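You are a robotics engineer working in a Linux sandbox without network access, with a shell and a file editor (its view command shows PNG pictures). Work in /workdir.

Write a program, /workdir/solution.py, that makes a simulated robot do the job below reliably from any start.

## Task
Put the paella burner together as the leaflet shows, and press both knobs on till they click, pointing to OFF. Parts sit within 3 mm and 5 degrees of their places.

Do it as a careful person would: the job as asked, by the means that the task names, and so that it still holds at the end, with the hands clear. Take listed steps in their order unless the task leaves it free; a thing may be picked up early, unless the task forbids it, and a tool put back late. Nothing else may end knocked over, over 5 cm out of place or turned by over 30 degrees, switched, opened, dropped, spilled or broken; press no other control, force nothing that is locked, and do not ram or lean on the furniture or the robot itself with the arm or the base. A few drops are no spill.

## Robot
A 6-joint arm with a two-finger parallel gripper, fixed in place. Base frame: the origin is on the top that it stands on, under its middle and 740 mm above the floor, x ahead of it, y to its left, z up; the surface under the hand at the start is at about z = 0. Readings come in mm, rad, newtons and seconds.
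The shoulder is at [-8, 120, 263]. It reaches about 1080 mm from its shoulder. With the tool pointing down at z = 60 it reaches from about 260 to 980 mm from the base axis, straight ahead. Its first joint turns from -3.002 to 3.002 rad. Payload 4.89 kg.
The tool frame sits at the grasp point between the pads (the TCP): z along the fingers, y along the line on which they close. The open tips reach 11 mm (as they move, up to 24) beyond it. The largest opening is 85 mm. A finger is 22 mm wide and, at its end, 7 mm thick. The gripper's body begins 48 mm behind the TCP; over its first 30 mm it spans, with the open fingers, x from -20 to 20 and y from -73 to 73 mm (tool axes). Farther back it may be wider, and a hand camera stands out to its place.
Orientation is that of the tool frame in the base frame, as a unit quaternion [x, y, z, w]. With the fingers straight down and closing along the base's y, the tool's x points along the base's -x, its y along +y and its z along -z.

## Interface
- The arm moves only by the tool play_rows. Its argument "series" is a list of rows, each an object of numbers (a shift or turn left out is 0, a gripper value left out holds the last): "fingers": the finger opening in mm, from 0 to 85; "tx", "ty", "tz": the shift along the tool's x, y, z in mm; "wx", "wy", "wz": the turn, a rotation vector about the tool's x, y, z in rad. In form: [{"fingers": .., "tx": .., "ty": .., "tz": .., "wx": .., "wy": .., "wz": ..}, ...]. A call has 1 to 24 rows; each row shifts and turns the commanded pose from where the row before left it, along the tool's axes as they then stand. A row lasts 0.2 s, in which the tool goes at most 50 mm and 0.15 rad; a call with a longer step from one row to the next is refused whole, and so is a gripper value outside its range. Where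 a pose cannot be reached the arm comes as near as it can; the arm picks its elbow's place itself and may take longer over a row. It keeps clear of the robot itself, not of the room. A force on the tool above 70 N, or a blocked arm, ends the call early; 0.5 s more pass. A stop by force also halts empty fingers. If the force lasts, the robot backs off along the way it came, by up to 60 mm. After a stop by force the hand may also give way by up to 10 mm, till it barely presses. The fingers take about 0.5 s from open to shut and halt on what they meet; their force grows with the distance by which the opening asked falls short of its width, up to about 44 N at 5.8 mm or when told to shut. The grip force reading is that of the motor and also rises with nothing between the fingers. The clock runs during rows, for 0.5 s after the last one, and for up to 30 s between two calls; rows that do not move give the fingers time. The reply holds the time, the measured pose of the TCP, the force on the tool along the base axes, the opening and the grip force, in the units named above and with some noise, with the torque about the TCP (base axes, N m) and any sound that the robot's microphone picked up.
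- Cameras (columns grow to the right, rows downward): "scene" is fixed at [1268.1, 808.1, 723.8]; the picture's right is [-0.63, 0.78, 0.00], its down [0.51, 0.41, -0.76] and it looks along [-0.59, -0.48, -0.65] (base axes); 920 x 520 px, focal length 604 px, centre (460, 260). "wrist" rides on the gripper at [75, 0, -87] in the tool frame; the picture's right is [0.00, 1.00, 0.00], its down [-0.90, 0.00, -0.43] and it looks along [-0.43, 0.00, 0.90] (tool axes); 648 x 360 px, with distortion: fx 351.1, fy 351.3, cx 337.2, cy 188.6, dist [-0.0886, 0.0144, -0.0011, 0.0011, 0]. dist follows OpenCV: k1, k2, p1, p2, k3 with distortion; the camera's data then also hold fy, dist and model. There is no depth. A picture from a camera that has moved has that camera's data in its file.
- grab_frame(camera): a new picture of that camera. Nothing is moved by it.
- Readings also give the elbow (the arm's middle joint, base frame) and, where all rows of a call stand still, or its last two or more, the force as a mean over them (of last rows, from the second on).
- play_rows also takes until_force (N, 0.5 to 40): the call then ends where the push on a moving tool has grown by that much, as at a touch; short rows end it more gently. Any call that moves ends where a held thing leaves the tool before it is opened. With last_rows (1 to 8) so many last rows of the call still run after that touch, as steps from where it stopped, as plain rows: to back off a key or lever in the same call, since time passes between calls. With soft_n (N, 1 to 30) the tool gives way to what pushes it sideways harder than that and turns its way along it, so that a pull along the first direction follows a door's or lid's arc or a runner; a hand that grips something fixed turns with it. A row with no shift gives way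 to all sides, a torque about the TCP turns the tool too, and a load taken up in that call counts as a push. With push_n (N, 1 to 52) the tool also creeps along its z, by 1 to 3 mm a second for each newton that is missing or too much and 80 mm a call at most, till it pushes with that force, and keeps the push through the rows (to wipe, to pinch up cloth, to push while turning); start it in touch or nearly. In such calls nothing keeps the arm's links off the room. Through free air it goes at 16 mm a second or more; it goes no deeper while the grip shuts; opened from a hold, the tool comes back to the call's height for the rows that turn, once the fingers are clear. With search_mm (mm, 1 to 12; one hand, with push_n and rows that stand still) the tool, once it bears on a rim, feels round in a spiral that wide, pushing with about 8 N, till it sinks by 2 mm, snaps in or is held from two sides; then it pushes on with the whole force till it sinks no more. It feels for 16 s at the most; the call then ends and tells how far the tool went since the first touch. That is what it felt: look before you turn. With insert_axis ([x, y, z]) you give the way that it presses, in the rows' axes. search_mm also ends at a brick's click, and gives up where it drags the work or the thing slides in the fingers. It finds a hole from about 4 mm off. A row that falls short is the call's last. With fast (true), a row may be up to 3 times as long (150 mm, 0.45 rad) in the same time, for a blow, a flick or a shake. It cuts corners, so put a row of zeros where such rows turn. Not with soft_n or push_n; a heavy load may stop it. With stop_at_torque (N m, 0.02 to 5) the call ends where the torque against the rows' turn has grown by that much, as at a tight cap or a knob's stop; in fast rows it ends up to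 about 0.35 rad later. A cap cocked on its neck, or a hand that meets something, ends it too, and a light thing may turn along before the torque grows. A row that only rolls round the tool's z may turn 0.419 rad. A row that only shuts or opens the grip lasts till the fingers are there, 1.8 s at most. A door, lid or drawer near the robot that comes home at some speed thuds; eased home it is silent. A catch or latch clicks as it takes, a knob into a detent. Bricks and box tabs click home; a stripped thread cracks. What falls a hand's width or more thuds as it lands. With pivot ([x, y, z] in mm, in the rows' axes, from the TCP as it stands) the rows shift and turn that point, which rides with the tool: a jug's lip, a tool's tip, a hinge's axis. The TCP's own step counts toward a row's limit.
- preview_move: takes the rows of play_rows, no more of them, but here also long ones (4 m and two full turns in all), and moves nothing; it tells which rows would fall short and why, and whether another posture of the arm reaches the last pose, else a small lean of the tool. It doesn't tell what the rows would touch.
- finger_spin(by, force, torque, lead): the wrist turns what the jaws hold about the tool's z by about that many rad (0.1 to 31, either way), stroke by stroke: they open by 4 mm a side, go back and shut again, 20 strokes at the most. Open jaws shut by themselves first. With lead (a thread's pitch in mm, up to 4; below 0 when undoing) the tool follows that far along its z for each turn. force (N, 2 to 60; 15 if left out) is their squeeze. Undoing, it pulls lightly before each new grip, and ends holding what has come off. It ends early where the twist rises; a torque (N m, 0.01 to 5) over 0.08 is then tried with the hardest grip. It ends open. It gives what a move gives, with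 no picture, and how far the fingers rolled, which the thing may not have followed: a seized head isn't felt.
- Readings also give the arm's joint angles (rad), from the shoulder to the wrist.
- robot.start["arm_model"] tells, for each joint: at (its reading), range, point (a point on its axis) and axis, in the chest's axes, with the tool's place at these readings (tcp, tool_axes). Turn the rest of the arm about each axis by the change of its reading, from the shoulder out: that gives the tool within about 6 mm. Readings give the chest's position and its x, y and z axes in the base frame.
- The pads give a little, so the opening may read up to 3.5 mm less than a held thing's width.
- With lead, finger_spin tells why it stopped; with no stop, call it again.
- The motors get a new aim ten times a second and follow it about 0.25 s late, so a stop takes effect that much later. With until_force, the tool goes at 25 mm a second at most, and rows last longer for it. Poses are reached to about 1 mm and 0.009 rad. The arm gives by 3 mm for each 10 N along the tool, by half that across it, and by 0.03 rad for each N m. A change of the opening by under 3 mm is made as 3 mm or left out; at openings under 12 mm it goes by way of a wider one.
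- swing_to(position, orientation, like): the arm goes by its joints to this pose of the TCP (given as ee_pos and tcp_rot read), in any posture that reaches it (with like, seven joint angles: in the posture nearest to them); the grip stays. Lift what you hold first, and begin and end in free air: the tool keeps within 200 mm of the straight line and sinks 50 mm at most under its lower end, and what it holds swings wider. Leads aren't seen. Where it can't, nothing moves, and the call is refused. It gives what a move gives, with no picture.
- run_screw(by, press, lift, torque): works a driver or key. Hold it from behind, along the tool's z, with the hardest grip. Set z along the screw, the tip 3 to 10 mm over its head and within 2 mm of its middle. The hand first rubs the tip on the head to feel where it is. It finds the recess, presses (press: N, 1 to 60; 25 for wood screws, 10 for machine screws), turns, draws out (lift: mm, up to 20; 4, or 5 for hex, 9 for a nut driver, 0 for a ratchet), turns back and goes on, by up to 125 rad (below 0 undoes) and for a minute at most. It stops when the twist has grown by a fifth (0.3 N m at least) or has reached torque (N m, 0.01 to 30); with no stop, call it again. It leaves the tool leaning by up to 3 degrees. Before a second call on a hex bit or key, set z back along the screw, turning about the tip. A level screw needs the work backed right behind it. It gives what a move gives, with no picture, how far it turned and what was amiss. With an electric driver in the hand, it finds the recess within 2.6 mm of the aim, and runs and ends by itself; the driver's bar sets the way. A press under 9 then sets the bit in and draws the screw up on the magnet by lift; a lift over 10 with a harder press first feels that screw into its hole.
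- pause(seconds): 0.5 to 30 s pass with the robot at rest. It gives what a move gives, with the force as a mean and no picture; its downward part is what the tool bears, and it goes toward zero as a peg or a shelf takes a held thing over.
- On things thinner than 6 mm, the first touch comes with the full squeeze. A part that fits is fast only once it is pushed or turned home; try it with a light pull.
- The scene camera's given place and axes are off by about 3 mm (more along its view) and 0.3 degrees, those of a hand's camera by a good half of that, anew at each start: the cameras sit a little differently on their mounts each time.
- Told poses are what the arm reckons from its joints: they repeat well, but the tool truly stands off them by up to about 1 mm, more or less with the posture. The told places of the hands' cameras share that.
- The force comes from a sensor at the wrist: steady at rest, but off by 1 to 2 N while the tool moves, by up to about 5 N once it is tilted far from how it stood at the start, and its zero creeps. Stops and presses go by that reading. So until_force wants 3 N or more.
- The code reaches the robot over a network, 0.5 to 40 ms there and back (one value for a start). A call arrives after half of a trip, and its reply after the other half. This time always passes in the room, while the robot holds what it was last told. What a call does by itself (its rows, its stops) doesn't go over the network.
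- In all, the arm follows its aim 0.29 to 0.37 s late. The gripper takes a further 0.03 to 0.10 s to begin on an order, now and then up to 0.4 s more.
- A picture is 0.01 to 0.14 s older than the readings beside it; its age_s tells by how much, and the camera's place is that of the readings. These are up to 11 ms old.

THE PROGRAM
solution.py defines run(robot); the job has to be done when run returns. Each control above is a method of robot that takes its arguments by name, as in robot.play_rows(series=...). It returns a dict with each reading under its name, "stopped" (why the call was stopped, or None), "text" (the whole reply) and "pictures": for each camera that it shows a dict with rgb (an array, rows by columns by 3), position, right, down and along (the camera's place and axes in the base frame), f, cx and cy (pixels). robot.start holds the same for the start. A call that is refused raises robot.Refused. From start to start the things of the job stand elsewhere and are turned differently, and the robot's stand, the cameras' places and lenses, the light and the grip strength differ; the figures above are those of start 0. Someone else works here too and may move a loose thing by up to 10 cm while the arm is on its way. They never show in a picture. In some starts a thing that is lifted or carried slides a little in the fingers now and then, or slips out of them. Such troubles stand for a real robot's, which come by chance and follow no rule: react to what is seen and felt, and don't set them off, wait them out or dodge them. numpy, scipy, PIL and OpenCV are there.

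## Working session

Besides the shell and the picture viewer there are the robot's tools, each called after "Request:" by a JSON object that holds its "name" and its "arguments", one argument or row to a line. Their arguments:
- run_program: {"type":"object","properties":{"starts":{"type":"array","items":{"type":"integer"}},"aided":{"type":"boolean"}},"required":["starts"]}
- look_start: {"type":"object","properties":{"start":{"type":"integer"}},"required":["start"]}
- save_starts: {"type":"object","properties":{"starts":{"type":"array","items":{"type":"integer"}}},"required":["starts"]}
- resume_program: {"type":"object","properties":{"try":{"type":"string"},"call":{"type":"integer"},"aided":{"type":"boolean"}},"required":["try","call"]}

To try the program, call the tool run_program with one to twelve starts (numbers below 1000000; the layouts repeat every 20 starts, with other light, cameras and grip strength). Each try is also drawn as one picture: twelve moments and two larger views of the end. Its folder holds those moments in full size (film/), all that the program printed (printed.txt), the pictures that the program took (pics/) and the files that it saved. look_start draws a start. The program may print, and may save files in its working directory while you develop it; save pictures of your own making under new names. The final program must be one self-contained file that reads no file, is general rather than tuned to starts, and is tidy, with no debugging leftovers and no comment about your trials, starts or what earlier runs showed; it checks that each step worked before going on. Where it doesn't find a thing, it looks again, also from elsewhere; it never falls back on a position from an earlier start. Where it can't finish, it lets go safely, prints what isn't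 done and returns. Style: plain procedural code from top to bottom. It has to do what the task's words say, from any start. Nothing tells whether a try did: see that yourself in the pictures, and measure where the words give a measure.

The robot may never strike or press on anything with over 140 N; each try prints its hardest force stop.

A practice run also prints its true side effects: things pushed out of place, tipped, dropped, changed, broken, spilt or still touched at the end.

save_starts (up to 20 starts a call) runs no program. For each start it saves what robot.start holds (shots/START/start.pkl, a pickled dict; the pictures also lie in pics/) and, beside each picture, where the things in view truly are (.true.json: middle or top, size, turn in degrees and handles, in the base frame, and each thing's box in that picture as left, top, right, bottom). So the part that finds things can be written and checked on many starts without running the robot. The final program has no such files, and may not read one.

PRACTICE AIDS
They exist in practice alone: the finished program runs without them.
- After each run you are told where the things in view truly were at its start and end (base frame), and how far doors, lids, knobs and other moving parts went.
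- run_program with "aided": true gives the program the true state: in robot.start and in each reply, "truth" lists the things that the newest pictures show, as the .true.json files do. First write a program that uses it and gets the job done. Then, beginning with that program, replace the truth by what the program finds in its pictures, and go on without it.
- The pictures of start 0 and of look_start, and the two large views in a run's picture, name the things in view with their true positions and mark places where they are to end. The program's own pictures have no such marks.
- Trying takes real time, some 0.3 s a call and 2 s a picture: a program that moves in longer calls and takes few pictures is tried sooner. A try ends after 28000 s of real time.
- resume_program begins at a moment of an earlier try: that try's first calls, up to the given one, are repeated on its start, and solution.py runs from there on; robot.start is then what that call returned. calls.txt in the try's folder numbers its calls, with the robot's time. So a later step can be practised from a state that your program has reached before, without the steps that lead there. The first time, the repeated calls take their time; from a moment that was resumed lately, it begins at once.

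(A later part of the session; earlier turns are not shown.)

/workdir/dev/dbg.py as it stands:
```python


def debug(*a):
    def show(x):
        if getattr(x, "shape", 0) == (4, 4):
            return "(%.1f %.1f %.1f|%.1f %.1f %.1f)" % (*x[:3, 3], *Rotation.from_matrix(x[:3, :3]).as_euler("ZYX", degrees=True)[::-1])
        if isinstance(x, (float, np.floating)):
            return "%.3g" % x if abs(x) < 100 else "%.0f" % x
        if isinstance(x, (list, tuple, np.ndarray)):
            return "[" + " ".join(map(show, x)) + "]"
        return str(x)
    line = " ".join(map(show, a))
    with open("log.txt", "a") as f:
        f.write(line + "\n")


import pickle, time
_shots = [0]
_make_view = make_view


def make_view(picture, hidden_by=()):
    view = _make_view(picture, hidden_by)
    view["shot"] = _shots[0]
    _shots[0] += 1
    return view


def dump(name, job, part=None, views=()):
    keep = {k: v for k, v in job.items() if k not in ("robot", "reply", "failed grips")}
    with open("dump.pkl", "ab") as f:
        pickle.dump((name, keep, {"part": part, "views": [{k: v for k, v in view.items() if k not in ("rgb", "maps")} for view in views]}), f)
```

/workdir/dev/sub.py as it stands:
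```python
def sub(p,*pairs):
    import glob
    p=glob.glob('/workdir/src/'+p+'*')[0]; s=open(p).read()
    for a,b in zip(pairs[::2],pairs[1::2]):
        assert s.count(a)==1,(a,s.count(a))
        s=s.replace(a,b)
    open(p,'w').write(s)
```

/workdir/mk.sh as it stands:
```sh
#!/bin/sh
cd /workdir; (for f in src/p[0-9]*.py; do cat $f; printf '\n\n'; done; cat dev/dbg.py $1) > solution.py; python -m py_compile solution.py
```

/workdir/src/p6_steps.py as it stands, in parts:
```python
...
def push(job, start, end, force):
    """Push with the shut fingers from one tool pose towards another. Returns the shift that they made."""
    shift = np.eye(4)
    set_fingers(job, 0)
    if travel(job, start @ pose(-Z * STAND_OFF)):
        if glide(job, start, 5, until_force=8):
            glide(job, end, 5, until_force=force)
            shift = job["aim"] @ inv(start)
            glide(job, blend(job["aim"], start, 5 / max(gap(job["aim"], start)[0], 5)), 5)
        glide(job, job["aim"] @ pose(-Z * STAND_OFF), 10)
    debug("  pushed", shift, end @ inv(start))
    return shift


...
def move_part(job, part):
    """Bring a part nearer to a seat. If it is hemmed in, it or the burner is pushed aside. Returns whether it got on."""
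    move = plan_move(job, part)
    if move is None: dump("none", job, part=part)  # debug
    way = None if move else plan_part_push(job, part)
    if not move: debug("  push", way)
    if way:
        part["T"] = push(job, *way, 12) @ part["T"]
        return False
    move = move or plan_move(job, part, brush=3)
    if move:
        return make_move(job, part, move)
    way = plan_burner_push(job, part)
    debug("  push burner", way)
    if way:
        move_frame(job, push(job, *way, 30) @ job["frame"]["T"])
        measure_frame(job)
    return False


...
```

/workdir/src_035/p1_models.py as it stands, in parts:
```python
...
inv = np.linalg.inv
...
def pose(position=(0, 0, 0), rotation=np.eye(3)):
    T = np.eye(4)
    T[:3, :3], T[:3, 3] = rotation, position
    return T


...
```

View /workdir/runs/038_start439/film.png

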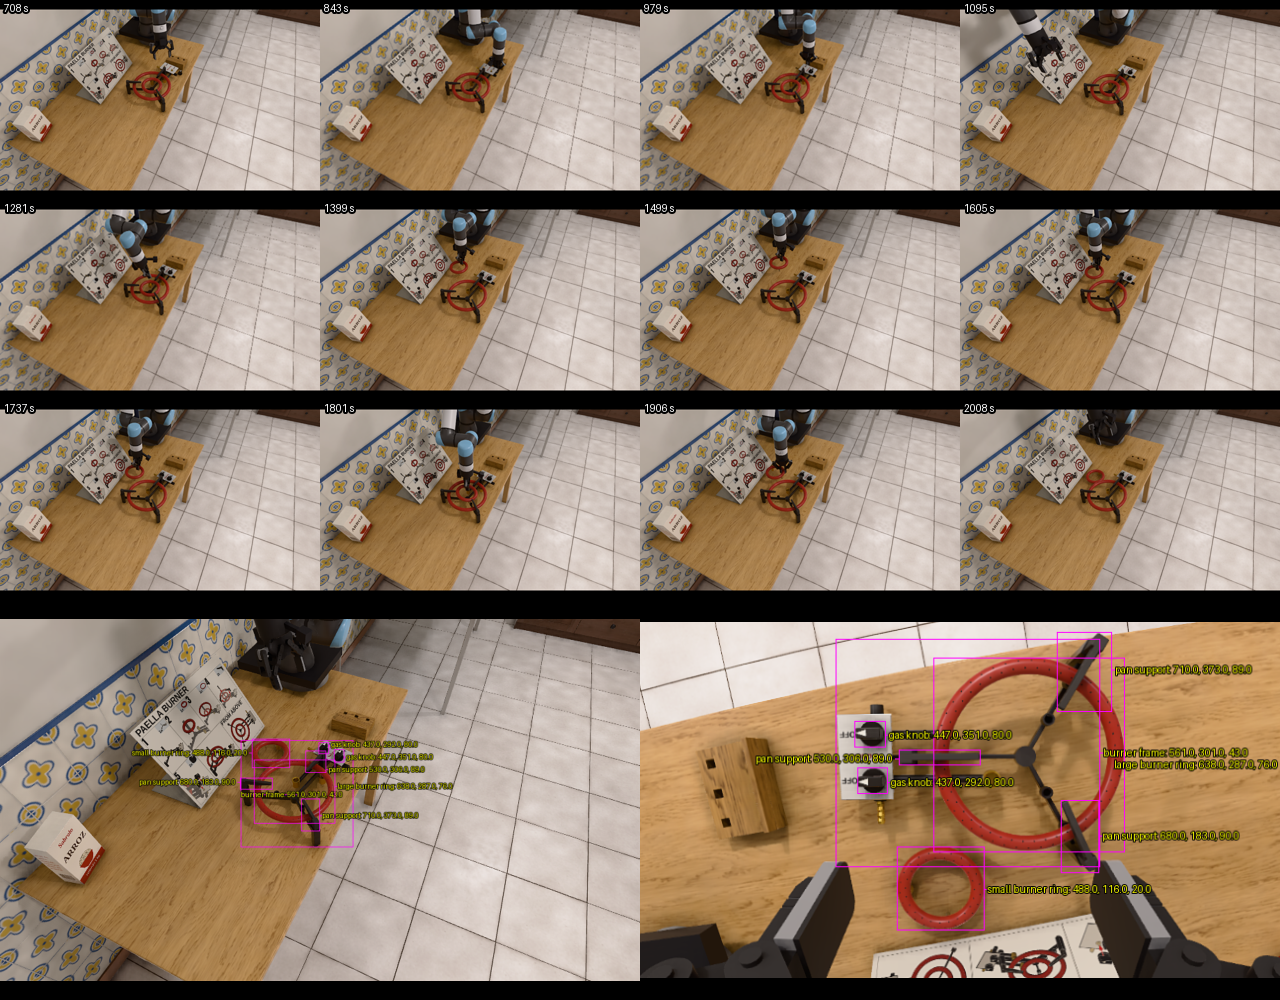

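```bash
cd /workdir && cut -c1-200 runs/038_start439/log.txt | grep -v "settled" | tail -n +150 | grep -v "locate\|ring turn" | head -120
```

```text
  move [0 2.38 0 18 34 34 3 (536.1 255.9 89.9|-179.5 0.2 115.6) (587.1 280.3 49.6|-0.0 -0.0 172.5)]
  before grip 0.675 (0.3 0.2 -0.3|-0.3 0.1 -0.2)
      ~ 1363 None stopped in row 1: the force on the tool passed its limit at 70 N (the  [0 1.2 1.8]
  gripped (0.0 -0.0 0.4|0.2 -0.0 0.0) 17.8 26.6
    in hand 0.459 0 (0.5 -1.0 2.6|0.0 0.5 -2.5) 18.9
    frame 0.0944 (3.3 -2.5 -0.0|0.0 0.0 -0.2)
  find frame 0.539 (637.7 289.1 -6.2|0.0 -0.0 170.2)
    frame 0.39 (-1.0 2.6 0.0|0.0 -0.0 -0.3)
    in hand 0.605 0 (-0.7 -0.6 7.7|0.7 2.6 1.6) 18.5
      ~ 1410 None stopped in row 11: the force on the tool changed by as much as was ask [-0.5 0.5 -1.1]
  laid (0.4 -0.2 -0.3|-0.2 -0.2 -0.0)
== small ring 1416 (427.2 117.0 -0.8|-0.2 -0.2 150.0)
  find frame 0.578 (639.3 287.8 -6.0|0.0 -0.0 170.0)
    frame 0.406 (1.5 2.4 0.0|0.0 -0.0 -0.2)
    scene 0.845 (-0.2 -0.1 7.1|-0.1 0.0 0.3)
  table (548.0 84.0 0.0|0.0 0.0 179.5) leaflet (563.7 18.1 0.0|0.0 0.0 -178.5) rice 0.799 (1063.3 -159.3 0.0|0.0 0.0 -170.0)
  found large ring 0.706 (638.5 287.9 55.5|-0.4 -0.1 170.1)
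  found small ring 0.764 (426.8 117.4 -0.8|0.2 0.0 -6.9)
  found small ring 0.000305 (645.0 293.8 53.9|-12.0 9.2 169.1)
  holder 0.394 (216.0 316.3 0.0|0.0 0.0 0.0)
== small ring 1463 (426.8 117.4 -0.8|0.2 0.0 -6.9)
  state None []
  move [0 2.15 0 18 34 34 3 (372.5 114.3 33.2|-179.9 -0.3 92.7) (639.3 287.8 50.0|0.0 -0.0 170.0)]
  before grip 0.8 (-0.0 0.5 -0.2|-0.0 0.2 -0.1)
  gripped (0.4 -0.3 0.4|-0.0 0.1 0.2) 17.8 27.2
    in hand 0.526 0 (-0.2 -1.5 -0.3|-0.2 -0.3 -0.5) 17.8
    frame 0.457 (-2.6 1.4 0.0|0.0 -0.0 0.2)
  find frame 0.645 (636.9 287.8 -5.8|0.0 -0.0 169.9)
    frame 0.434 (-1.7 2.1 0.0|0.0 -0.0 -0.3)
    in hand 0.578 0 (0.7 -0.0 2.9|-0.3 0.1 0.5) 17.5
      ~ 1540 None stopped in row 11: the force on the tool changed by as much as was ask [-0.4 0.7 -1.3]
  laid (0.4 0.2 0.1|-0.0 0.1 -0.1)
== small ring 1545 (489.2 115.2 -0.4|-0.0 0.1 149.9)
  state None []
  move [0 2.15 0 18 34 34 3 (434.0 112.9 33.3|-179.9 -0.4 92.6) (636.9 287.8 50.2|0.0 -0.0 169.9)]
  before grip 0.793 (-0.3 0.3 -0.0|0.0 0.3 -0.0)
  gripped (-0.4 -0.4 0.5|0.3 0.2 0.2) 17.8 27.3
    in hand 0.542 0 (-0.0 -1.3 0.4|0.3 -0.3 -1.4) 17.8
    frame 0.442 (-5.0 0.6 0.0|-0.0 -0.0 0.3)
  find frame 0.669 (637.1 288.1 -5.7|-0.0 -0.0 170.0)
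    frame 0.441 (-1.6 2.1 0.0|0.0 -0.0 -0.2)
    in hand 0.574 0 (-0.1 -0.1 -0.2|0.1 -0.0 -0.0) 17.8
      ~ 1617 None stopped in row 12: the force on the tool changed by as much as was ask [-0.7 0.7 -1.6]
  laid (0.1 -0.3 0.2|-0.0 0.1 -0.2)
== small ring 1622 (489.8 115.5 -0.3|-0.0 0.1 149.8)
  find frame 0.549 (639.4 287.9 -5.3|0.0 -0.0 170.1)
    frame 0.518 (0.6 2.1 0.0|0.0 -0.0 -0.2)
    scene 0.838 (-0.9 -0.1 0.6|0.1 -0.0 0.2)
  table (546.0 86.0 0.0|0.0 0.0 179.5) leaflet (564.7 17.1 0.0|0.0 0.0 -179.5) rice 0.828 (1067.3 -157.3 0.0|0.0 0.0 -170.0)
  found large ring 0.678 (638.5 287.6 55.5|-0.0 -0.1 170.2)
  found small ring 0.839 (489.2 116.7 -1.6|-0.3 0.2 -7.0)
  found small ring 0.000467 (639.8 289.4 46.8|-2.8 7.1 169.7)
  holder 0.355 (217.0 315.3 0.0|0.0 0.0 0.0)
== small ring 1670 (489.2 116.7 -1.6|-0.3 0.2 -7.0)
  state None []
  move [0 2.14 0 18 34 34 3 (434.8 113.5 33.7|-179.8 0.1 92.6) (638.6 286.0 50.7|0.0 -0.0 169.9)]
  before grip 0.767 (-0.0 0.2 -0.2|-0.1 0.2 -0.0)
  gripped (-0.4 0.2 -0.2|-0.0 -0.0 0.2) 17.8 27.2
    in hand 0.61 0 (-0.1 -1.3 0.7|0.1 0.1 -1.4) 17.8
    frame 0.43 (-2.8 -0.4 0.0|0.0 -0.0 0.3)
  find frame 0.656 (637.2 288.0 -5.2|0.0 -0.0 170.0)
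    frame 0.465 (-1.4 1.8 0.0|0.0 -0.0 -0.2)
    in hand 0.654 0 (1.5 -0.4 2.6|-0.8 -1.0 1.8) 17.5
      ~ 1747 None stopped in row 12: the force on the tool changed by as much as was ask [-0.4 0.6 -1.6]
  laid (-0.3 0.6 0.2|0.2 0.0 -0.1)
== small ring 1752 (487.7 116.5 -0.3|0.2 0.0 149.9)
  state None []
  move [0 2.15 0 18 34 34 3 (432.7 114.5 33.2|-179.9 -0.3 92.8) (637.3 288.0 50.8|0.0 -0.0 170.0)]
  before grip 0.798 (-0.3 0.3 0.1|-0.0 0.3 -0.0)
  gripped (0.0 -0.4 -0.2|-0.0 -0.0 -0.0) 17.8 26.6
    in hand 0.599 0 (-0.4 -1.5 0.7|0.1 -0.1 -1.4) 17.8
    frame 0.515 (-4.1 1.1 0.0|-0.0 -0.0 0.2)
    scene 0.905 (0.3 0.5 -1.3|-0.0 -0.1 -0.3)
    in hand 0.579 0 (0.7 -0.4 -1.9|0.6 0.6 0.6) 17.8
    frame 0.561 (-0.3 0.0 0.0|-0.0 -0.0 -0.2)
    scene 0.917 (-0.5 0.3 -0.1|-0.0 0.0 0.1)
    in hand 0.523 0 (1.1 -0.4 -1.1|-1.4 -10.0 1.2) 17.8
      ~ 1811 None stopped in row 5: the force on the tool changed by as much as was aske [-0.9 1.1 -0.8]
  lowered (-0.3 0.2 16.3|0.0 -0.2 0.0) [16.5 16.2 16.2] [-1.09 1.07 -1.3]
      ~ 1820 None stopped in row 1: it sank and bears again, or is held from two sides;  [0.2 0.9 -1.1]
  felt (4.3 -1.6 12.0|-0.6 0.4 0.2) [-0.61 0.87 -1.73]
    frame 0.584 (0.5 -0.4 0.0|0.0 0.0 0.3)
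    scene 0.876 (0.8 -0.1 0.1|0.0 -0.0 -0.2)
    in hand 0.38 0 (2.0 -0.8 3.6|3.0 1.4 0.2) 18.5
    slipped 0.586 0.08 (1.7 1.0 13.7|-1.4 3.9 -0.3) 18.5
    slipped 0.591 0.08 (1.7 1.0 13.7|-1.4 3.9 -0.3) 18.5
    slipped 0.598 0.08 (1.7 1.1 13.8|-1.4 3.8 -0.3) 18.5
    slipped 0.6 0.08 (1.7 1.1 13.9|-1.5 3.8 -0.3) 18.5
    slipped 0.602 0.08 (15.9 2.6 12.4|-0.1 4.5 15.3) 18.5
    frame 0.709 (-0.4 0.0 0.0|0.0 0.0 0.0)
    scene 0.916 (0.3 0.1 0.1|-0.0 -0.0 -0.0)
    in hand 0.566 0 (0.3 0.5 -0.4|1.4 -0.6 0.5) 17.8
      ~ 1846 None stopped in row 7: the force on the tool changed by as much as was aske [0.2 1.2 -1.1]
  lowered (-0.1 -0.0 14.9|-0.1 -0.0 -0.0) [14.8 14.8 15] [-0.09 1.24 -1.46]
      ~ 1853 None stopped in row 1: it sank and bears again, or is held from two sides;  [-0.2 0.9 -1]
  felt (-2.4 -0.1 -5.2|-0.5 0.6 1.2) [-0.55 0.86 -1.46]
== small ring 1859 (643.8 286.3 45.6|-0.5 0.5 171.5)
    frame 0.539 (2.3 -0.5 0.0|0.0 0.0 -0.0)
  state None [(-3.7 -0.1 -4.9|-0.2 -0.3 1.5)]
  move [None 17.8 4 20 36 36 0 (622.7 337.8 86.7|179.7 -0.2 -158.3) (487.2 117.8 -0.5|0.0 0.0 180.0)]
  before grip 0.685 (-0.2 0.4 -0.3|-0.0 0.1 0.2)
  gripped (0.3 -0.1 -0.2|0.1 -0.0 -0.2) 18.9 26.6
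    in hand 0.587 0 (2.4 1.7 2.6|-1.0 -0.5 -2.6) 17.8
      ~ 1916 None stopped in row 11: the force on the tool changed by as much as was ask [-0.5 0.8 -2]
  laid (-0.0 -0.4 -0.3|-0.1 0.2 0.3)
== small ring 1922 (487.3 118.3 -0.8|-0.1 0.2 -179.7)
  state None []
  move [0 2.17 0 18 34 34 3 (450.7 77.3 32.7|179.7 -0.3 138.8) (639.2 287.4 50.8|0.0 -0.0 170.2)]
  before grip 0.781 (-0.1 0.4 -0.2|0.1 0.2 0.0)
  gripped (0.3 0.2 0.7|-0.1 -0.3 -0.2) 17.8 26.2
    in hand 0.549 0 (-0.3 -0.6 0.3|-0.4 0.3 -0.8) 17.8
    frame 0.479 (-2.1 0.8 0.0|-0.0 -0.0 -0.1)
  find frame 0.686 (637.4 288.3 -5.0|0.0 -0.1 170.0)
    frame 0.465 (-1.2 2.2 0.0|0.0 -0.0 -0.2)
    in hand 0.559 0 (1.1 -1.1 6.2|-0.1 0.1 0.9) 17.5
      ~ 1997 None stopped in row 12: the force on the tool changed by as much as was ask [-0.4 1.2 -1.8]
  laid (0.1 0.5 0.2|0.1 -0.0 -0.4)
END 2008 [1 small ring(s) 1 large ring(s)] 251
```

```bash
cd /workdir && cat > /tmp/e.py <<'E'
exec(open('dev/sub.py').read())
sub('p6','''Returns the shift that they made."""''','''Returns the shift that they made along the table."""''',
 '''            shift = job["aim"] @ inv(start)
''','''            shift = pose((job["aim"] - start)[:3, 3] * (1, 1, 0))
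''','push(job, *way, 30)','push(job, *way, 40)')
E
python /tmp/e.py && ./mk.sh /tmp/extra.py && echo ok
```

```text
ok
```

Request:
{"name": "resume_program", "arguments": {
  "try": "035_start439",
  "call": 407
}}

```text
start 439: the program ran to its end; ended at 948 s after 143 calls; force stops 0; side effects: none; picture: runs/039_start439/film.png
truly, at the start (base frame, mm): burner frame middle [553.0, 224.0, 43.0], turned -178.0 degrees; small burner ring middle [210.0, 106.0, 20.0], turned -179.0 degrees; large burner ring middle [953.0, 153.0, 20.0], turned -114.0 degrees; pan support middle [387.0, 421.0, 6.0], turned 1.0 degrees; pan support middle [180.0, 401.0, 6.0], turned 138.0 degrees; pan support middle [223.0, 270.0, 35.0], turned 180.0 degrees; gas knob middle [323.0, 294.0, 12.0], turned -142.0 degrees; gas knob middle [306.0, 378.0, 12.0], turned 165.0 degrees; support holder middle [215.0, 315.0, 27.0], turned 180.0 degrees
truly, at the end (base frame, mm): burner frame middle [537.0, 288.0, 43.0], turned 173.0 degrees; small burner ring middle [615.0, 278.0, 76.0], turned 173.0 degrees; large burner ring middle [615.0, 278.0, 76.0], turned 173.0 degrees; pan support middle [683.0, 366.0, 89.0], turned 53.0 degrees; pan support middle [658.0, 176.0, 89.0], turned -67.0 degrees; pan support middle [506.0, 292.0, 89.0], turned 173.0 degrees; gas knob middle [414.0, 274.0, 80.0], turned 173.0 degrees; gas knob middle [422.0, 333.0, 80.0], turned 173.0 degrees
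The knob needs another attempt.
The burner is assembled.
```

```bash
cd /workdir && cut -c1-200 runs/039_start439/log.txt | grep -v "settled" | head -60
```

```text
== knob 728 (322.9 295.2 -0.5|0.0 0.0 -143.1)
  locate knob 1 0.744 (323.4 295.0 -0.9|0.9 1.7 -141.7)
  locate knob 2 0.742 (322.5 295.0 -1.4|-0.6 0.8 -141.6)
  state None []
  push None
  push burner [(292.2 283.5 77.4|180.0 0.0 180.0) (362.2 283.5 77.4|180.0 0.0 180.0)]
  pushed (70.0 0.0 0.0|0.0 0.0 0.0) (70.0 0.0 0.0|0.0 0.0 0.0)
  find frame 0.686 (615.7 279.2 -0.4|-0.0 0.0 172.6)
    frame 0.84 (-0.1 -0.1 -0.0|-0.0 0.0 0.1)
== knob 781 (322.5 295.0 -1.4|-0.6 0.8 -141.6)
  locate knob 1 0.904 (322.7 295.0 -0.5|0.0 -0.0 -142.6)
  locate knob 2 0.843 (322.8 295.2 -1.1|0.6 0.2 -141.0)
  state None []
  move [1 2.81 0.785 12.4 28.4 28.4 0 (317.7 291.5 33.6|179.4 -15.2 39.1) (413.6 275.0 67.5|-0.0 0.0 172.7)]
  before grip 0.776 (0.2 -0.3 0.1|0.0 0.0 -0.0)
  gripped (-1.2 -0.4 -0.5|-0.1 0.1 0.1) 13.3 26.6
    in hand 0.698 0 (-0.0 -0.8 -0.2|0.0 0.0 -0.0) 13.3
    frame 0.857 (-0.1 -0.0 -0.0|0.0 0.0 -0.1)
    in hand 0.856 0 (-0.6 0.3 -0.3|0.0 0.2 -0.0) 13.3
    frame 0.841 (-0.1 0.3 -0.0|0.0 0.0 -0.1)
    in hand 0.75 0 (0.0 -0.1 -0.0|0.0 0.1 -0.0) 13.3
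  lowered (0.0 0.2 1.0|0.1 0.2 -0.2) [1.04] [0.18 0.8 2.98]
    press 2 5.49 [0.0872 0.0348 1.33]
    press 3.3 10.6 [0.287 -0.0652 1.23]
    press 4.6 12.8 [0.0872 0.0348 1.13]
      ~ 841 snap None [-3.6 -2.1 17.7]
    press 5.9 14.4 [-0.0128 -0.0652 0.23]
== knob 849 (413.9 275.1 67.3|0.1 0.3 172.3)
  locate knob 1 0.91 (413.6 275.4 67.1|-0.2 0.0 172.2)
  locate knob 2 0.861 (413.8 275.4 66.6|0.5 0.0 172.9)
    frame 0.789 (-0.1 0.1 -0.0|-0.0 0.0 -0.1)
  state 1 [(0.1 0.0 -0.8|0.5 0.0 0.5)]
== knob 858 (306.8 380.2 -0.3|-7.0 -1.0 146.5)
  locate knob 1 0.83 (306.1 379.7 -0.5|-0.0 -0.0 165.2)
  locate knob 2 0.807 (306.4 379.5 -0.5|0.0 0.0 164.9)
  state None []
  move [0 1.31 0 12.4 28.4 28.4 0 (306.4 379.5 32.1|-180.0 0.0 164.9) (421.8 334.9 67.5|-0.0 0.0 172.4)]
  before grip 0.84 (0.1 0.5 0.0|-0.0 -0.0 -0.0)
  gripped (-0.1 -0.2 0.1|-0.1 0.1 -0.1) 12.9 26.9
  way in 58.6 [0 -40 8.61]
    in hand 0.887 0 (-0.2 0.2 -0.4|-0.0 -0.1 -0.0) 12.9
    frame 0.901 (-0.2 0.3 -0.0|0.0 0.0 0.1)
    in hand 0.922 0 (-0.1 -0.0 0.0|-0.0 -0.1 -0.0) 12.9
    frame 0.832 (0.5 -0.5 -0.0|0.0 0.0 0.1)
    in hand 0.906 0 (-0.0 0.0 0.1|-0.0 0.0 -0.0) 12.9
      ~ 901 None stopped in row 9: the force on the tool changed by as much as was aske [-0.9 0.5 0.6]
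  lowered (-0.3 -0.1 11.3|-0.0 -0.1 0.2) [11.3] [-0.54 0.62 0.44]
      ~ 906 None stopped in row 1: it sank and bears again, or is held from two sides;  [-0.3 0.6 2.3]
  felt (-0.0 0.6 1.4|0.3 0.1 0.2) [-0.36 0.52 1.84]
    press 2 4.6 [0.3 0.2 -0.1]
    press 3.3 7.18 [0.6 0.3 -0.1]
    press 4.6 11.9 [0.6 0.3 -0.2]
    press 5.9 14.6 [0.6 0.3 -0.3]
      ~ 917 snap None [-3.3 -0.7 16.1]
    press 7.2 14.8 [0.3 -0.1 -1.2]
== knob 925 (421.7 333.8 67.6|0.3 0.2 172.8)
  locate knob 1 0.958 (421.6 334.5 67.3|0.0 0.1 172.5)
  locate knob 2 0.915 (421.5 334.5 67.8|0.1 -0.1 172.3)
    frame 0.927 (0.0 0.0 -0.0|-0.0 0.0 -0.1)
  state 0 [(-0.1 0.2 0.3|0.1 -0.1 -0.2)]
```

```bash
cd /workdir && ./mk.sh && cp -r src src_040 && echo ok
```

```text
ok
```

Request:
{"name": "run_program", "arguments": {
  "starts": [411,423,439,600,601,602,603,604,605,606,607,608]
}}

```text
start 411: the program ran to its end; ended at 743 s after 461 calls; force stops 0; side effects: none; picture: runs/040_start411/film.png
truly, at the start (base frame, mm): burner frame middle [538.0, 310.0, 43.0], turned 9.0 degrees; small burner ring middle [248.0, 185.0, 20.0], turned -152.0 degrees; large burner ring middle [912.0, 275.0, 20.0], turned -138.0 degrees; pan support middle [223.0, 410.0, 35.0], turned -180.0 degrees; pan support middle [191.0, 480.0, 6.0], turned 0.0 degrees; pan support middle [93.0, 194.0, 6.0], turned -130.0 degrees; gas knob middle [312.0, 392.0, 12.0], turned -134.0 degrees; gas knob middle [308.0, 453.0, 12.0], turned -55.0 degrees; leaflet middle [458.0, -33.0, 133.0], turned 179.0 degrees
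truly, at the end (base frame, mm): burner frame middle [538.0, 310.0, 43.0], turned 9.0 degrees; small burner ring middle [459.0, 297.0, 76.0], turned 9.0 degrees; large burner ring middle [460.0, 297.0, 76.0], turned 9.0 degrees; pan support middle [390.0, 384.0, 89.0], turned 129.0 degrees; pan support middle [569.0, 314.0, 89.0], turned 9.0 degrees; pan support middle [419.0, 195.0, 89.0], turned -111.0 degrees; gas knob middle [662.0, 298.0, 80.0], turned 8.0 degrees; gas knob middle [653.0, 357.0, 80.0], turned 8.0 degrees
The large ring needs another attempt.
The knob needs another attempt.
The burner is assembled.

start 423: the program ran to its end; ended at 984 s after 585 calls; force stops 0; side effects: none; picture: runs/040_start423/film.png
truly, at the start (base frame, mm): burner frame middle [590.0, -155.0, 43.0], turned 3.0 degrees; small burner ring middle [881.0, -71.0, 20.0], turned 6.0 degrees; large burner ring middle [259.0, -190.0, 20.0], turned -95.0 degrees; pan support middle [826.0, -365.0, -13.0], turned -70.0 degrees; pan support middle [1051.0, -215.0, 6.0], turned -38.0 degrees; pan support middle [927.0, -203.0, 6.0], turned -15.0 degrees; gas knob middle [632.0, -354.0, 12.0], turned 139.0 degrees; gas knob middle [720.0, -346.0, 12.0], turned -59.0 degrees
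truly, at the end (base frame, mm): burner frame middle [591.0, -155.0, 43.0], turned 3.0 degrees; small burner ring middle [511.0, -160.0, 76.0], turned 3.0 degrees; large burner ring middle [512.0, -160.0, 76.0], turned 3.0 degrees; pan support middle [450.0, -68.0, 89.0], turned 123.0 degrees; pan support middle [461.0, -259.0, 89.0], turned -117.0 degrees; pan support middle [622.0, -153.0, 89.0], turned 3.0 degrees; gas knob middle [709.0, -118.0, 80.0], turned 3.0 degrees; gas knob middle [712.0, -178.0, 80.0], turned 3.0 degrees
The support has slipped out of the fingers.
The support needs another attempt.
The support has slipped out of the fingers.
The support needs another attempt.
The support has slipped out of the fingers.
The support needs another attempt.
The support has slipped out of the fingers.
The support needs another attempt.
The knob needs another attempt.
The burner is assembled.

start 439: the program ran to its end; ended at 1269 s after 723 calls; force stops 0; side effects: none; picture: runs/040_start439/film.png
truly, at the start (base frame, mm): burner frame middle [553.0, 224.0, 43.0], turned -178.0 degrees; small burner ring middle [210.0, 106.0, 20.0], turned -179.0 degrees; large burner ring middle [953.0, 153.0, 20.0], turned -114.0 degrees; pan support middle [387.0, 421.0, 6.0], turned 1.0 degrees; pan support middle [180.0, 401.0, 6.0], turned 138.0 degrees; pan support middle [223.0, 270.0, 35.0], turned 180.0 degrees; gas knob middle [323.0, 294.0, 12.0], turned -142.0 degrees; gas knob middle [306.0, 378.0, 12.0], turned 165.0 degrees; support holder middle [215.0, 315.0, 27.0], turned 180.0 degrees
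truly, at the end (base frame, mm): burner frame middle [508.0, 228.0, 43.0], turned 174.0 degrees; small burner ring middle [588.0, 219.0, 76.0], turned 174.0 degrees; large burner ring middle [588.0, 219.0, 76.0], turned 174.0 degrees; pan support middle [478.0, 231.0, 89.0], turned 174.0 degrees; pan support middle [632.0, 117.0, 89.0], turned -66.0 degrees; pan support middle [653.0, 309.0, 89.0], turned 54.0 degrees; gas knob middle [386.0, 211.0, 80.0], turned 174.0 degrees; gas knob middle [392.0, 270.0, 80.0], turned 174.0 degrees
The large ring needs another attempt.
The knob needs another attempt.
The knob needs another attempt.
The knob needs another attempt.
The knob needs another attempt.
The burner is assembled.

start 600: the program ran to its end; ended at 719 s after 437 calls; force stops 0; side effects: none; picture: runs/040_start600/film.png
truly, at the start (base frame, mm): burner frame middle [618.0, 294.0, 43.0], turned -92.0 degrees; small burner ring middle [213.0, 118.0, 20.0], turned -165.0 degrees; large burner ring middle [946.0, 212.0, 20.0], turned -158.0 degrees; pan support middle [38.0, 359.0, 7.0], turned -13.0 degrees; pan support middle [411.0, 272.0, 6.0], turned -91.0 degrees; pan support middle [223.0, 320.0, 35.0], turned 180.0 degrees; gas knob middle [313.0, 238.0, 12.0], turned 13.0 degrees; gas knob middle [344.0, 394.0, 12.0], turned -118.0 degrees; support holder middle [215.0, 365.0, 27.0], turned 180.0 degrees
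truly, at the end (base frame, mm): burner frame middle [617.0, 294.0, 43.0], turned -91.0 degrees; small burner ring middle [619.0, 374.0, 76.0], turned -91.0 degrees; large burner ring middle [619.0, 373.0, 76.0], turned -92.0 degrees; pan support middle [524.0, 431.0, 89.0], turned 149.0 degrees; pan support middle [616.0, 263.0, 89.0], turned -91.0 degrees; pan support middle [716.0, 427.0, 89.0], turned 29.0 degrees; gas knob middle [645.0, 173.0, 80.0], turned -92.0 degrees; gas knob middle [585.0, 174.0, 80.0], turned -91.0 degrees
The small ring needs another attempt.
The burner is assembled.

start 601: the program ran to its end; ended at 627 s after 386 calls; force stops 0; side effects: none; picture: runs/040_start601/film.png
truly, at the start (base frame, mm): burner frame middle [524.0, 212.0, 43.0], turned 175.0 degrees; small burner ring middle [229.0, 111.0, 20.0], turned -178.0 degrees; large burner ring middle [902.0, 266.0, 20.0], turned -143.0 degrees; pan support middle [223.0, 360.0, 35.0], turned -180.0 degrees; pan support middle [68.0, 379.0, 7.0], turned 1.0 degrees; pan support middle [71.0, 249.0, 6.0], turned 85.0 degrees; gas knob middle [678.0, 412.0, 12.0], turned -160.0 degrees; gas knob middle [302.0, 407.0, 12.0], turned -94.0 degrees; support holder middle [215.0, 315.0, 27.0], turned -180.0 degrees
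truly, at the end (base frame, mm): burner frame middle [524.0, 212.0, 43.0], turned 175.0 degrees; small burner ring middle [603.0, 205.0, 76.0], turned 174.0 degrees; large burner ring middle [604.0, 204.0, 76.0], turned 175.0 degrees; pan support middle [650.0, 104.0, 89.0], turned -65.0 degrees; pan support middle [668.0, 295.0, 89.0], turned 55.0 degrees; pan support middle [493.0, 215.0, 89.0], turned 175.0 degrees; gas knob middle [407.0, 253.0, 80.0], turned 175.0 degrees; gas knob middle [401.0, 193.0, 80.0], turned 175.0 degrees
The burner is assembled.

start 602: the program ran to its end; ended at 671 s after 417 calls; force stops 0; side effects: none; picture: runs/040_start602/film.png
truly, at the start (base frame, mm): burner frame middle [527.0, 199.0, 43.0], turned 177.0 degrees; small burner ring middle [226.0, 142.0, 20.0], turned -160.0 degrees; large burner ring middle [909.0, 219.0, 20.0], turned 120.0 degrees; pan support middle [60.0, 337.0, 6.0], turned 137.0 degrees; pan support middle [269.0, 399.0, 7.0], turned 169.0 degrees; pan support middle [247.0, 269.0, 35.0], turned -178.0 degrees; gas knob middle [598.0, 392.0, 12.0], turned -58.0 degrees; gas knob middle [348.0, 389.0, 12.0], turned 132.0 degrees; leaflet middle [494.0, -105.0, 133.0], turned -169.0 degrees
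truly, at the end (base frame, mm): burner frame middle [527.0, 199.0, 43.0], turned 177.0 degrees; small burner ring middle [607.0, 195.0, 76.0], turned 177.0 degrees; large burner ring middle [606.0, 195.0, 76.0], turned 177.0 degrees; pan support middle [667.0, 287.0, 89.0], turned 57.0 degrees; pan support middle [496.0, 201.0, 89.0], turned 177.0 degrees; pan support middle [656.0, 95.0, 89.0], turned -63.0 degrees; gas knob middle [405.0, 176.0, 80.0], turned 176.0 degrees; gas knob middle [408.0, 236.0, 80.0], turned 177.0 degrees; leaflet middle [494.0, -105.0, 133.0], turned -169.0 degrees
The burner is assembled.

start 603: the program ran to its end; ended at 773 s after 469 calls; force stops 0; side effects: none; picture: runs/040_start603/film.png
truly, at the start (base frame, mm): burner frame middle [590.0, -155.0, 43.0], turned 3.0 degrees; small burner ring middle [881.0, -71.0, 20.0], turned 6.0 degrees; large burner ring middle [259.0, -190.0, 20.0], turned -95.0 degrees; pan support middle [826.0, -365.0, -13.0], turned -70.0 degrees; pan support middle [1051.0, -215.0, 6.0], turned -38.0 degrees; pan support middle [927.0, -203.0, 6.0], turned -15.0 degrees; gas knob middle [632.0, -354.0, 12.0], turned 139.0 degrees; gas knob middle [720.0, -346.0, 12.0], turned -59.0 degrees
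truly, at the end (base frame, mm): burner frame middle [591.0, -155.0, 43.0], turned 3.0 degrees; small burner ring middle [511.0, -160.0, 76.0], turned 3.0 degrees; large burner ring middle [511.0, -160.0, 76.0], turned 4.0 degrees; pan support middle [450.0, -67.0, 89.0], turned 123.0 degrees; pan support middle [461.0, -259.0, 89.0], turned -117.0 degrees; pan support middle [622.0, -153.0, 89.0], turned 3.0 degrees; gas knob middle [712.0, -178.0, 80.0], turned 3.0 degrees; gas knob middle [709.0, -118.0, 80.0], turned 3.0 degrees
The support needs another attempt.
The burner is assembled.

start 604: the program ran to its end; ended at 641 s after 414 calls; force stops 0; side effects: none; picture: runs/040_start604/film.png
truly, at the start (base frame, mm): burner frame middle [548.0, 212.0, 43.0], turned -176.0 degrees; small burner ring middle [270.0, 128.0, 20.0], turned -165.0 degrees; large burner ring middle [891.0, 198.0, 20.0], turned -176.0 degrees; pan support middle [220.0, 413.0, 6.0], turned 152.0 degrees; pan support middle [223.0, 315.0, 35.0], turned 180.0 degrees; pan support middle [119.0, 207.0, 6.0], turned -117.0 degrees; gas knob middle [320.0, 280.0, 12.0], turned -111.0 degrees; gas knob middle [602.0, 412.0, 12.0], turned -167.0 degrees; support holder middle [215.0, 315.0, 27.0], turned -180.0 degrees; leaflet middle [528.0, -79.0, 133.0], turned -176.0 degrees
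truly, at the end (base frame, mm): burner frame middle [548.0, 212.0, 43.0], turned -176.0 degrees; small burner ring middle [627.0, 217.0, 76.0], turned -176.0 degrees; large burner ring middle [628.0, 218.0, 76.0], turned -176.0 degrees; pan support middle [676.0, 317.0, 89.0], turned 64.0 degrees; pan support middle [690.0, 126.0, 89.0], turned -56.0 degrees; pan support middle [517.0, 210.0, 89.0], turned -176.0 degrees; gas knob middle [430.0, 173.0, 80.0], turned -176.0 degrees; gas knob middle [426.0, 233.0, 80.0], turned -176.0 degrees; leaflet middle [528.0, -79.0, 133.0], turned -176.0 degrees
The burner is assembled.

start 605: the program ran to its end; ended at 576 s after 381 calls; force stops 0; side effects: none; picture: runs/040_start605/film.png
truly, at the start (base frame, mm): burner frame middle [561.0, 235.0, 43.0], turned -15.0 degrees; small burner ring middle [244.0, 113.0, 20.0], turned -153.0 degrees; large burner ring middle [934.0, 63.0, 20.0], turned 101.0 degrees; pan support middle [223.0, 360.0, 35.0], turned -180.0 degrees; pan support middle [223.0, 315.0, 35.0], turned -180.0 degrees; pan support middle [147.0, 428.0, 6.0], turned 4.0 degrees; gas knob middle [303.0, 392.0, 12.0], turned 177.0 degrees; gas knob middle [109.0, 323.0, 12.0], turned 130.0 degrees
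truly, at the end (base frame, mm): burner frame middle [561.0, 235.0, 43.0], turned -15.0 degrees; small burner ring middle [484.0, 256.0, 76.0], turned -15.0 degrees; large burner ring middle [484.0, 255.0, 76.0], turned -15.0 degrees; pan support middle [406.0, 178.0, 89.0], turned -135.0 degrees; pan support middle [591.0, 226.0, 89.0], turned -15.0 degrees; pan support middle [457.0, 363.0, 89.0], turned 105.0 degrees; gas knob middle [669.0, 174.0, 80.0], turned -16.0 degrees; gas knob middle [685.0, 232.0, 80.0], turned -16.0 degrees
The burner is assembled.

start 606: the program ran to its end; ended at 679 s after 412 calls; force stops 0; side effects: none; picture: runs/040_start606/film.png
truly, at the start (base frame, mm): burner frame middle [328.0, -383.0, 42.0], turned 90.0 degrees; small burner ring middle [228.0, -99.0, 20.0], turned 122.0 degrees; large burner ring middle [306.0, -819.0, 20.0], turned 132.0 degrees; pan support middle [474.0, 60.0, 6.0], turned 79.0 degrees; pan support middle [406.0, 30.0, 6.0], turned 96.0 degrees; pan support middle [362.0, 6.0, 6.0], turned 137.0 degrees; gas knob middle [361.0, -166.0, 12.0], turned -137.0 degrees; gas knob middle [493.0, -152.0, 12.0], turned 113.0 degrees; leaflet middle [-2.0, -471.0, 133.0], turned 94.0 degrees
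truly, at the end (base frame, mm): burner frame middle [328.0, -383.0, 42.0], turned 90.0 degrees; small burner ring middle [327.0, -463.0, 76.0], turned 89.0 degrees; large burner ring middle [327.0, -463.0, 76.0], turned 89.0 degrees; pan support middle [329.0, -352.0, 89.0], turned 90.0 degrees; pan support middle [423.0, -519.0, 89.0], turned -30.0 degrees; pan support middle [231.0, -517.0, 89.0], turned -150.0 degrees; gas knob middle [299.0, -263.0, 80.0], turned 90.0 degrees; gas knob middle [359.0, -263.0, 80.0], turned 90.0 degrees
The burner is assembled.

start 607: the program ran to its end; ended at 596 s after 377 calls; force stops 0; side effects: none; picture: runs/040_start607/film.png
truly, at the start (base frame, mm): burner frame middle [332.0, -448.0, 43.0], turned 99.0 degrees; small burner ring middle [207.0, -145.0, 20.0], turned 125.0 degrees; large burner ring middle [252.0, -806.0, 20.0], turned -180.0 degrees; pan support middle [350.0, 16.0, 7.0], turned 1.0 degrees; pan support middle [415.0, -124.0, 35.0], turned 90.0 degrees; pan support middle [370.0, -124.0, 35.0], turned 90.0 degrees; gas knob middle [460.0, -219.0, 12.0], turned 43.0 degrees; gas knob middle [526.0, -172.0, 12.0], turned 121.0 degrees; leaflet middle [9.0, -485.0, 133.0], turned 90.0 degrees; rice box middle [-60.0, -970.0, 90.0], turned 104.0 degrees
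truly, at the end (base frame, mm): burner frame middle [332.0, -448.0, 43.0], turned 99.0 degrees; small burner ring middle [344.0, -527.0, 76.0], turned 99.0 degrees; large burner ring middle [344.0, -527.0, 76.0], turned 99.0 degrees; pan support middle [327.0, -417.0, 89.0], turned 99.0 degrees; pan support middle [448.0, -566.0, 89.0], turned -21.0 degrees; pan support middle [258.0, -596.0, 89.0], turned -141.0 degrees; gas knob middle [284.0, -334.0, 80.0], turned 99.0 degrees; gas knob middle [343.0, -324.0, 80.0], turned 99.0 degrees; leaflet middle [9.0, -485.0, 133.0], turned 90.0 degrees
The burner is assembled.

start 608: the program ran to its end; ended at 589 s after 378 calls; force stops 0; side effects: none; picture: runs/040_start608/film.png
truly, at the start (base frame, mm): burner frame middle [515.0, 285.0, 43.0], turned 180.0 degrees; small burner ring middle [220.0, 182.0, 20.0], turned -148.0 degrees; large burner ring middle [873.0, 281.0, 20.0], turned -128.0 degrees; pan support middle [251.0, 418.0, 34.0], turned 138.0 degrees; pan support middle [99.0, 340.0, 7.0], turned -24.0 degrees; pan support middle [240.0, 320.0, 35.0], turned -178.0 degrees; gas knob middle [485.0, 481.0, 12.0], turned -46.0 degrees; gas knob middle [61.0, 420.0, 12.0], turned -94.0 degrees; support holder middle [230.0, 364.0, 27.0], turned -178.0 degrees; leaflet middle [520.0, -70.0, 133.0], turned 177.0 degrees
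truly, at the end (base frame, mm): burner frame middle [515.0, 285.0, 43.0], turned -180.0 degrees; small burner ring middle [595.0, 285.0, 76.0], turned 180.0 degrees; large burner ring middle [595.0, 286.0, 76.0], turned 180.0 degrees; pan support middle [651.0, 189.0, 89.0], turned -60.0 degrees; pan support middle [650.0, 381.0, 89.0], turned 60.0 degrees; pan support middle [484.0, 285.0, 89.0], turned -180.0 degrees; gas knob middle [395.0, 255.0, 80.0], turned -180.0 degrees; gas knob middle [395.0, 315.0, 80.0], turned -180.0 degrees
The burner is assembled.
```

```bash
cd /workdir; cut -c1-210 runs/040_start423/log.txt | grep -v "settled\|    frame\|scene" | awk '/== support/{f=1} f' | head -120
```

```text
== support 222 (1084.7 -235.1 6.0|-90.8 2.4 141.5)
  locate support 1 0.812 (1083.8 -234.4 7.5|-90.0 2.9 141.6)
  locate support 2 0.835 (1083.8 -234.4 8.0|-90.0 2.9 141.5)
  state None []
  push None
  move [None 30 6.4 15.8 31.8 31.8 0 (1027.5 -223.0 28.4|-180.0 -22.9 -38.5) (897.2 -42.0 7.5|-90.0 2.9 180.0)]
  before grip 0.789 (-0.1 0.0 0.3|-0.0 -0.0 0.0)
  gripped (0.1 0.3 0.1|-0.2 -0.1 -0.1) 16 21.2
    in hand 0.746 0 (-0.1 0.2 -0.2|0.0 0.3 0.4) 16
      ~ 283 None stopped in row 8: the held thing left the tool; the commanded pose is  [-1 0.5 -0.8]
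== support 283 (879.8 -75.8 98.8|-68.3 -29.5 -81.5)
  locate support 1 0.926 (983.4 -81.9 7.5|-12.2 -90.0 -108.9)
  locate support 2 0.935 (983.7 -81.7 7.4|-68.9 -90.0 -52.4)
  state None []
  move [None 43.7 4.79 15.8 31.8 31.8 0 (978.9 -48.2 52.5|180.0 50.0 148.7) (905.6 -34.6 7.5|-90.0 2.9 -120.0)]
  before grip 0.934 (-0.2 -0.1 0.2|0.0 -0.1 -0.0)
  gripped (-0.2 0.1 -0.1|0.0 0.0 0.0) 16 22
    in hand 0.831 0 (-0.4 1.1 -0.4|0.1 0.0 0.1) 16
    in hand 0.826 0 (-0.3 -1.4 0.6|0.0 -0.1 0.1) 16
      ~ 337 None stopped in row 11: the force on the tool changed by as much as was ask [-3.7 0.5 1.8]
  laid (-0.2 -1.5 0.7|-0.2 0.2 0.5)
== support 342 (906.2 -34.9 9.0|-90.2 3.4 -120.2)
  locate support 1 0.861 (906.3 -34.3 7.5|-90.0 2.9 -120.2)
  locate support 2 0.872 (906.5 -34.2 7.9|-90.0 2.9 -120.2)
  state None []
  move [None 22.8 2 15.8 31.8 31.8 0 (913.4 -74.1 26.4|180.0 -2.9 59.8) (897.2 -42.0 7.5|-90.0 2.9 180.0)]
  before grip 0.87 (0.2 -0.0 0.3|0.0 -0.1 0.0)
  gripped (0.3 0.1 0.8|-0.0 0.1 -0.2) 16 22.1
    in hand 0.786 0 (-0.3 0.1 -0.8|0.0 0.1 0.2) 16
    in hand 0.677 0 (-0.6 -0.4 0.6|-0.0 -1.7 0.2) 16
    slipped 0.796 0.06 (-0.3 -0.3 0.2|-0.0 -2.1 0.1) 16
      ~ 396 None stopped in row 11: the force on the tool changed by as much as was ask [-0.5 0.2 0.6]
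  laid (-0.5 -1.6 0.2|0.0 -0.1 0.1)
== support 401 (897.6 -42.1 9.2|-90.0 3.0 -179.9)
  locate support 1 0.714 (896.9 -41.6 7.5|-90.0 2.9 -179.9)
  locate support 2 0.779 (897.1 -41.7 7.7|-90.0 2.9 -179.9)
  state None []
  move [2 7.7 2 16 32 32 9 (896.1 -56.9 27.6|-176.2 39.9 -87.5) (443.0 -292.7 84.6|-0.0 0.0 63.4)]
  before grip 0.75 (0.3 -0.1 -0.1|-0.0 -0.0 0.1)
  gripped (0.1 0.2 -0.7|-0.0 0.1 0.1) 16 21.7
    in hand 0.839 0 (0.4 0.8 -0.8|-0.1 0.3 0.1) 16
    in hand 0.782 0 (0.5 0.1 0.0|-0.0 0.6 -0.0) 16
    in hand 0.8 0 (0.3 -0.1 0.2|-0.0 0.3 0.0) 16
  lowered (-0.1 0.4 10.0|0.1 0.0 -0.2) [10] [0.33 -2.18 4.06]
== support 458 (443.6 -293.3 94.7|0.0 0.0 63.3)
  locate support 1 0.874 (444.7 -292.9 83.8|-2.0 2.1 64.0)
  locate support 2 0.878 (443.9 -292.7 84.9|-0.9 2.4 63.8)
  state 2 [(0.5 -0.2 0.3|-0.9 2.4 0.4)]
== support 467 (1022.0 -220.7 1.1|11.5 -75.2 134.8)
  locate support 1 0.694 (962.6 -216.9 7.5|90.0 2.9 164.6)
  locate support 2 0.433 (963.2 -217.0 8.2|89.7 9.8 163.9)
  locate support 1 0.7 (963.4 -213.8 17.1|3.2 -87.0 -107.9)
  locate support 2 0.617 (963.0 -217.1 7.7|90.0 2.9 164.5)
  state None []
  move [None 27.2 3.4 16 24 32 0 (963.6 -211.4 26.0|-177.1 -0.0 -105.5) (863.3 -42.0 7.5|90.0 2.9 0.0)]
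  before grip 0.853 (0.6 0.1 0.1|-0.0 0.1 -0.0)
  gripped (-0.7 0.7 -0.3|-0.0 -0.1 0.1) 16 22
    in hand 0.756 0 (0.7 1.1 -0.1|-0.0 -0.4 -0.0) 16
      ~ 526 thud stopped in row 12: the held thing left the tool; the commanded pose is [0.2 0.5 -0.2]
== support 526 (921.4 -132.3 106.5|88.7 0.3 103.7)
  locate support 1 0.809 (904.3 -156.8 7.5|90.0 2.9 132.3)
  locate support 2 0.87 (903.9 -156.7 7.5|90.0 2.9 132.2)
  state None []
  move [None 23.1 2 15.8 31.8 31.8 0 (902.4 -116.2 26.0|-180.0 2.9 132.2) (863.3 -42.0 7.5|90.0 2.9 0.0)]
  before grip 0.927 (-0.5 0.2 0.2|0.0 -0.1 0.0)
  gripped (0.5 -0.7 -0.1|0.2 0.0 0.0) 16 21.9
      ~ 571 None stopped in row 4: the held thing left the tool; the commanded pose is  [0 0.2 -0.8]
== support 571 (837.0 -400.4 -19.5|2.4 -1.2 109.5)
  locate support 1 0.83 (839.2 -400.1 -18.6|-0.0 0.0 109.8)
  locate support 2 0.718 (839.1 -400.0 -18.0|0.0 -0.0 109.8)
  state None []
  move [1 3.4 2 16 32 32 0 (838.4 -398.2 26.6|180.0 0.0 -70.2) (428.3 -33.7 84.4|-0.0 -0.0 -56.6)]
  before grip 0.872 (-0.0 0.5 -0.0|-0.1 0.0 0.1)
  gripped (0.1 0.3 -0.0|0.2 -0.1 -0.1) 16 21.9
  way in -6.55 [-91.9 91.9 50]
    in hand 0.789 0 (0.0 0.5 0.2|0.0 0.1 -0.1) 16
    in hand 0.826 0 (1.8 -0.1 0.5|0.0 -0.1 0.1) 16
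    in hand 0.851 0 (-0.3 0.2 0.1|-0.0 -0.1 0.0) 16
  lowered (0.7 0.1 -0.7|0.2 -0.0 0.1) [-0.712] [0.19 0.4 2]
== support 640 (428.3 -33.9 83.7|0.2 -0.1 -56.5)
  locate support 1 0.643 (428.4 -35.0 82.8|-0.3 1.8 -56.6)
  locate support 2 0.727 (428.0 -34.4 85.0|-0.4 2.5 -56.7)
  state 1 [(0.5 -0.2 0.6|-0.4 2.6 -0.1)]
== support 648 (904.7 -156.5 76.0|89.7 2.9 132.2)
  find frame 0.726 (510.9 -159.3 -0.5|0.0 -0.0 3.4)
  table (544.0 -36.0 0.0|0.0 0.0 0.0) leaflet (634.0 61.0 0.0|0.0 0.0 9.0) rice 0.624 (72.0 222.0 0.0|0.0 0.0 -20.0)
  found knob 0.757 (718.9 -344.8 -0.2|-6.6 -1.3 -74.5)
  found knob 0.73 (630.9 -352.5 -0.1|2.6 0.6 144.1)
  found knob 0.212 (898.9 -137.5 11.8|121.8 -1.9 -178.0)
  found support 0.813 (887.1 -150.3 5.0|93.1 2.5 130.9)
  found support 0.066 (659.1 -151.8 78.0|3.9 -3.6 179.4)
  holder 0.308 (884.0 -263.0 0.0|0.0 0.0 180.0)
== support 698 (887.1 -150.3 5.0|93.1 2.5 130.9)
  locate support 1 0.884 (887.0 -151.0 7.5|90.0 2.9 131.2)
  locate support 2 0.898 (886.9 -151.0 7.8|90.0 2.9 131.3)
  state None []
  move [None 23.1 2 15.8 31.8 31.8 0 (886.1 -110.5 26.3|180.0 2.9 131.3) (878.7 -13.8 7.5|90.0 2.9 -60.0)]
  before grip 0.919 (-0.1 0.1 0.3|0.0 -0.1 0.0)
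  gripped (0.4 0.5 -0.2|0.1 -0.0 0.2) 16 21.3
    in hand 0.884 0 (-0.2 0.9 0.1|-0.0 -0.1 0.1) 16
      ~ 755 thud stopped in row 12: the held thing left the tool; the commanded pose is [0.3 0.5 -0.5]
== support 755 (917.3 -101.1 105.8|90.7 0.6 -159.8)
  locate support 1 0.765 (880.4 -135.0 11.4|82.7 3.6 -162.9)
  locate support 2 0.84 (880.5 -135.2 7.6|90.0 2.9 -162.8)
  state None []
  move [0 7.76 2 16 32 32 11 (875.0 -120.9 27.5|176.2 39.9 104.8) (660.3 -149.9 84.5|-0.0 0.0 -176.6)]
  before grip 0.595 (-0.0 0.2 -0.2|-0.0 0.0 -0.0)
  gripped (0.0 0.4 -0.8|0.1 -0.1 0.0) 16 21.5
    in hand 0.937 0 (-0.0 0.2 0.1|0.0 0.1 0.0) 16
    in hand 0.932 0 (0.2 0.0 1.1|-0.0 -0.0 0.0) 16
    in hand 0.947 0 (-0.2 0.1 0.3|-0.0 0.2 -0.0) 16
  lowered (-0.3 0.0 11.2|0.1 0.2 -0.3) [11.2] [-2.89 -0.27 0.41]
== support 808 (660.8 -150.4 95.7|0.1 0.2 -176.9)
  locate support 1 0.742 (660.1 -150.8 83.9|2.5 2.6 -176.6)
  locate support 2 0.783 (659.9 -149.2 85.9|0.0 2.9 -176.5)
  state 0 [(0.4 -0.8 1.3|0.0 2.9 0.1)]
== knob 817 (718.9 -344.8 -0.2|-6.6 -1.3 -74.5)
  locate knob 1 0.932 (719.6 -345.5 -0.5|-0.0 -0.0 -58.4)
  locate knob 2 0.867 (719.8 -345.3 -0.5|-0.0 0.0 -58.5)
  state None []
```

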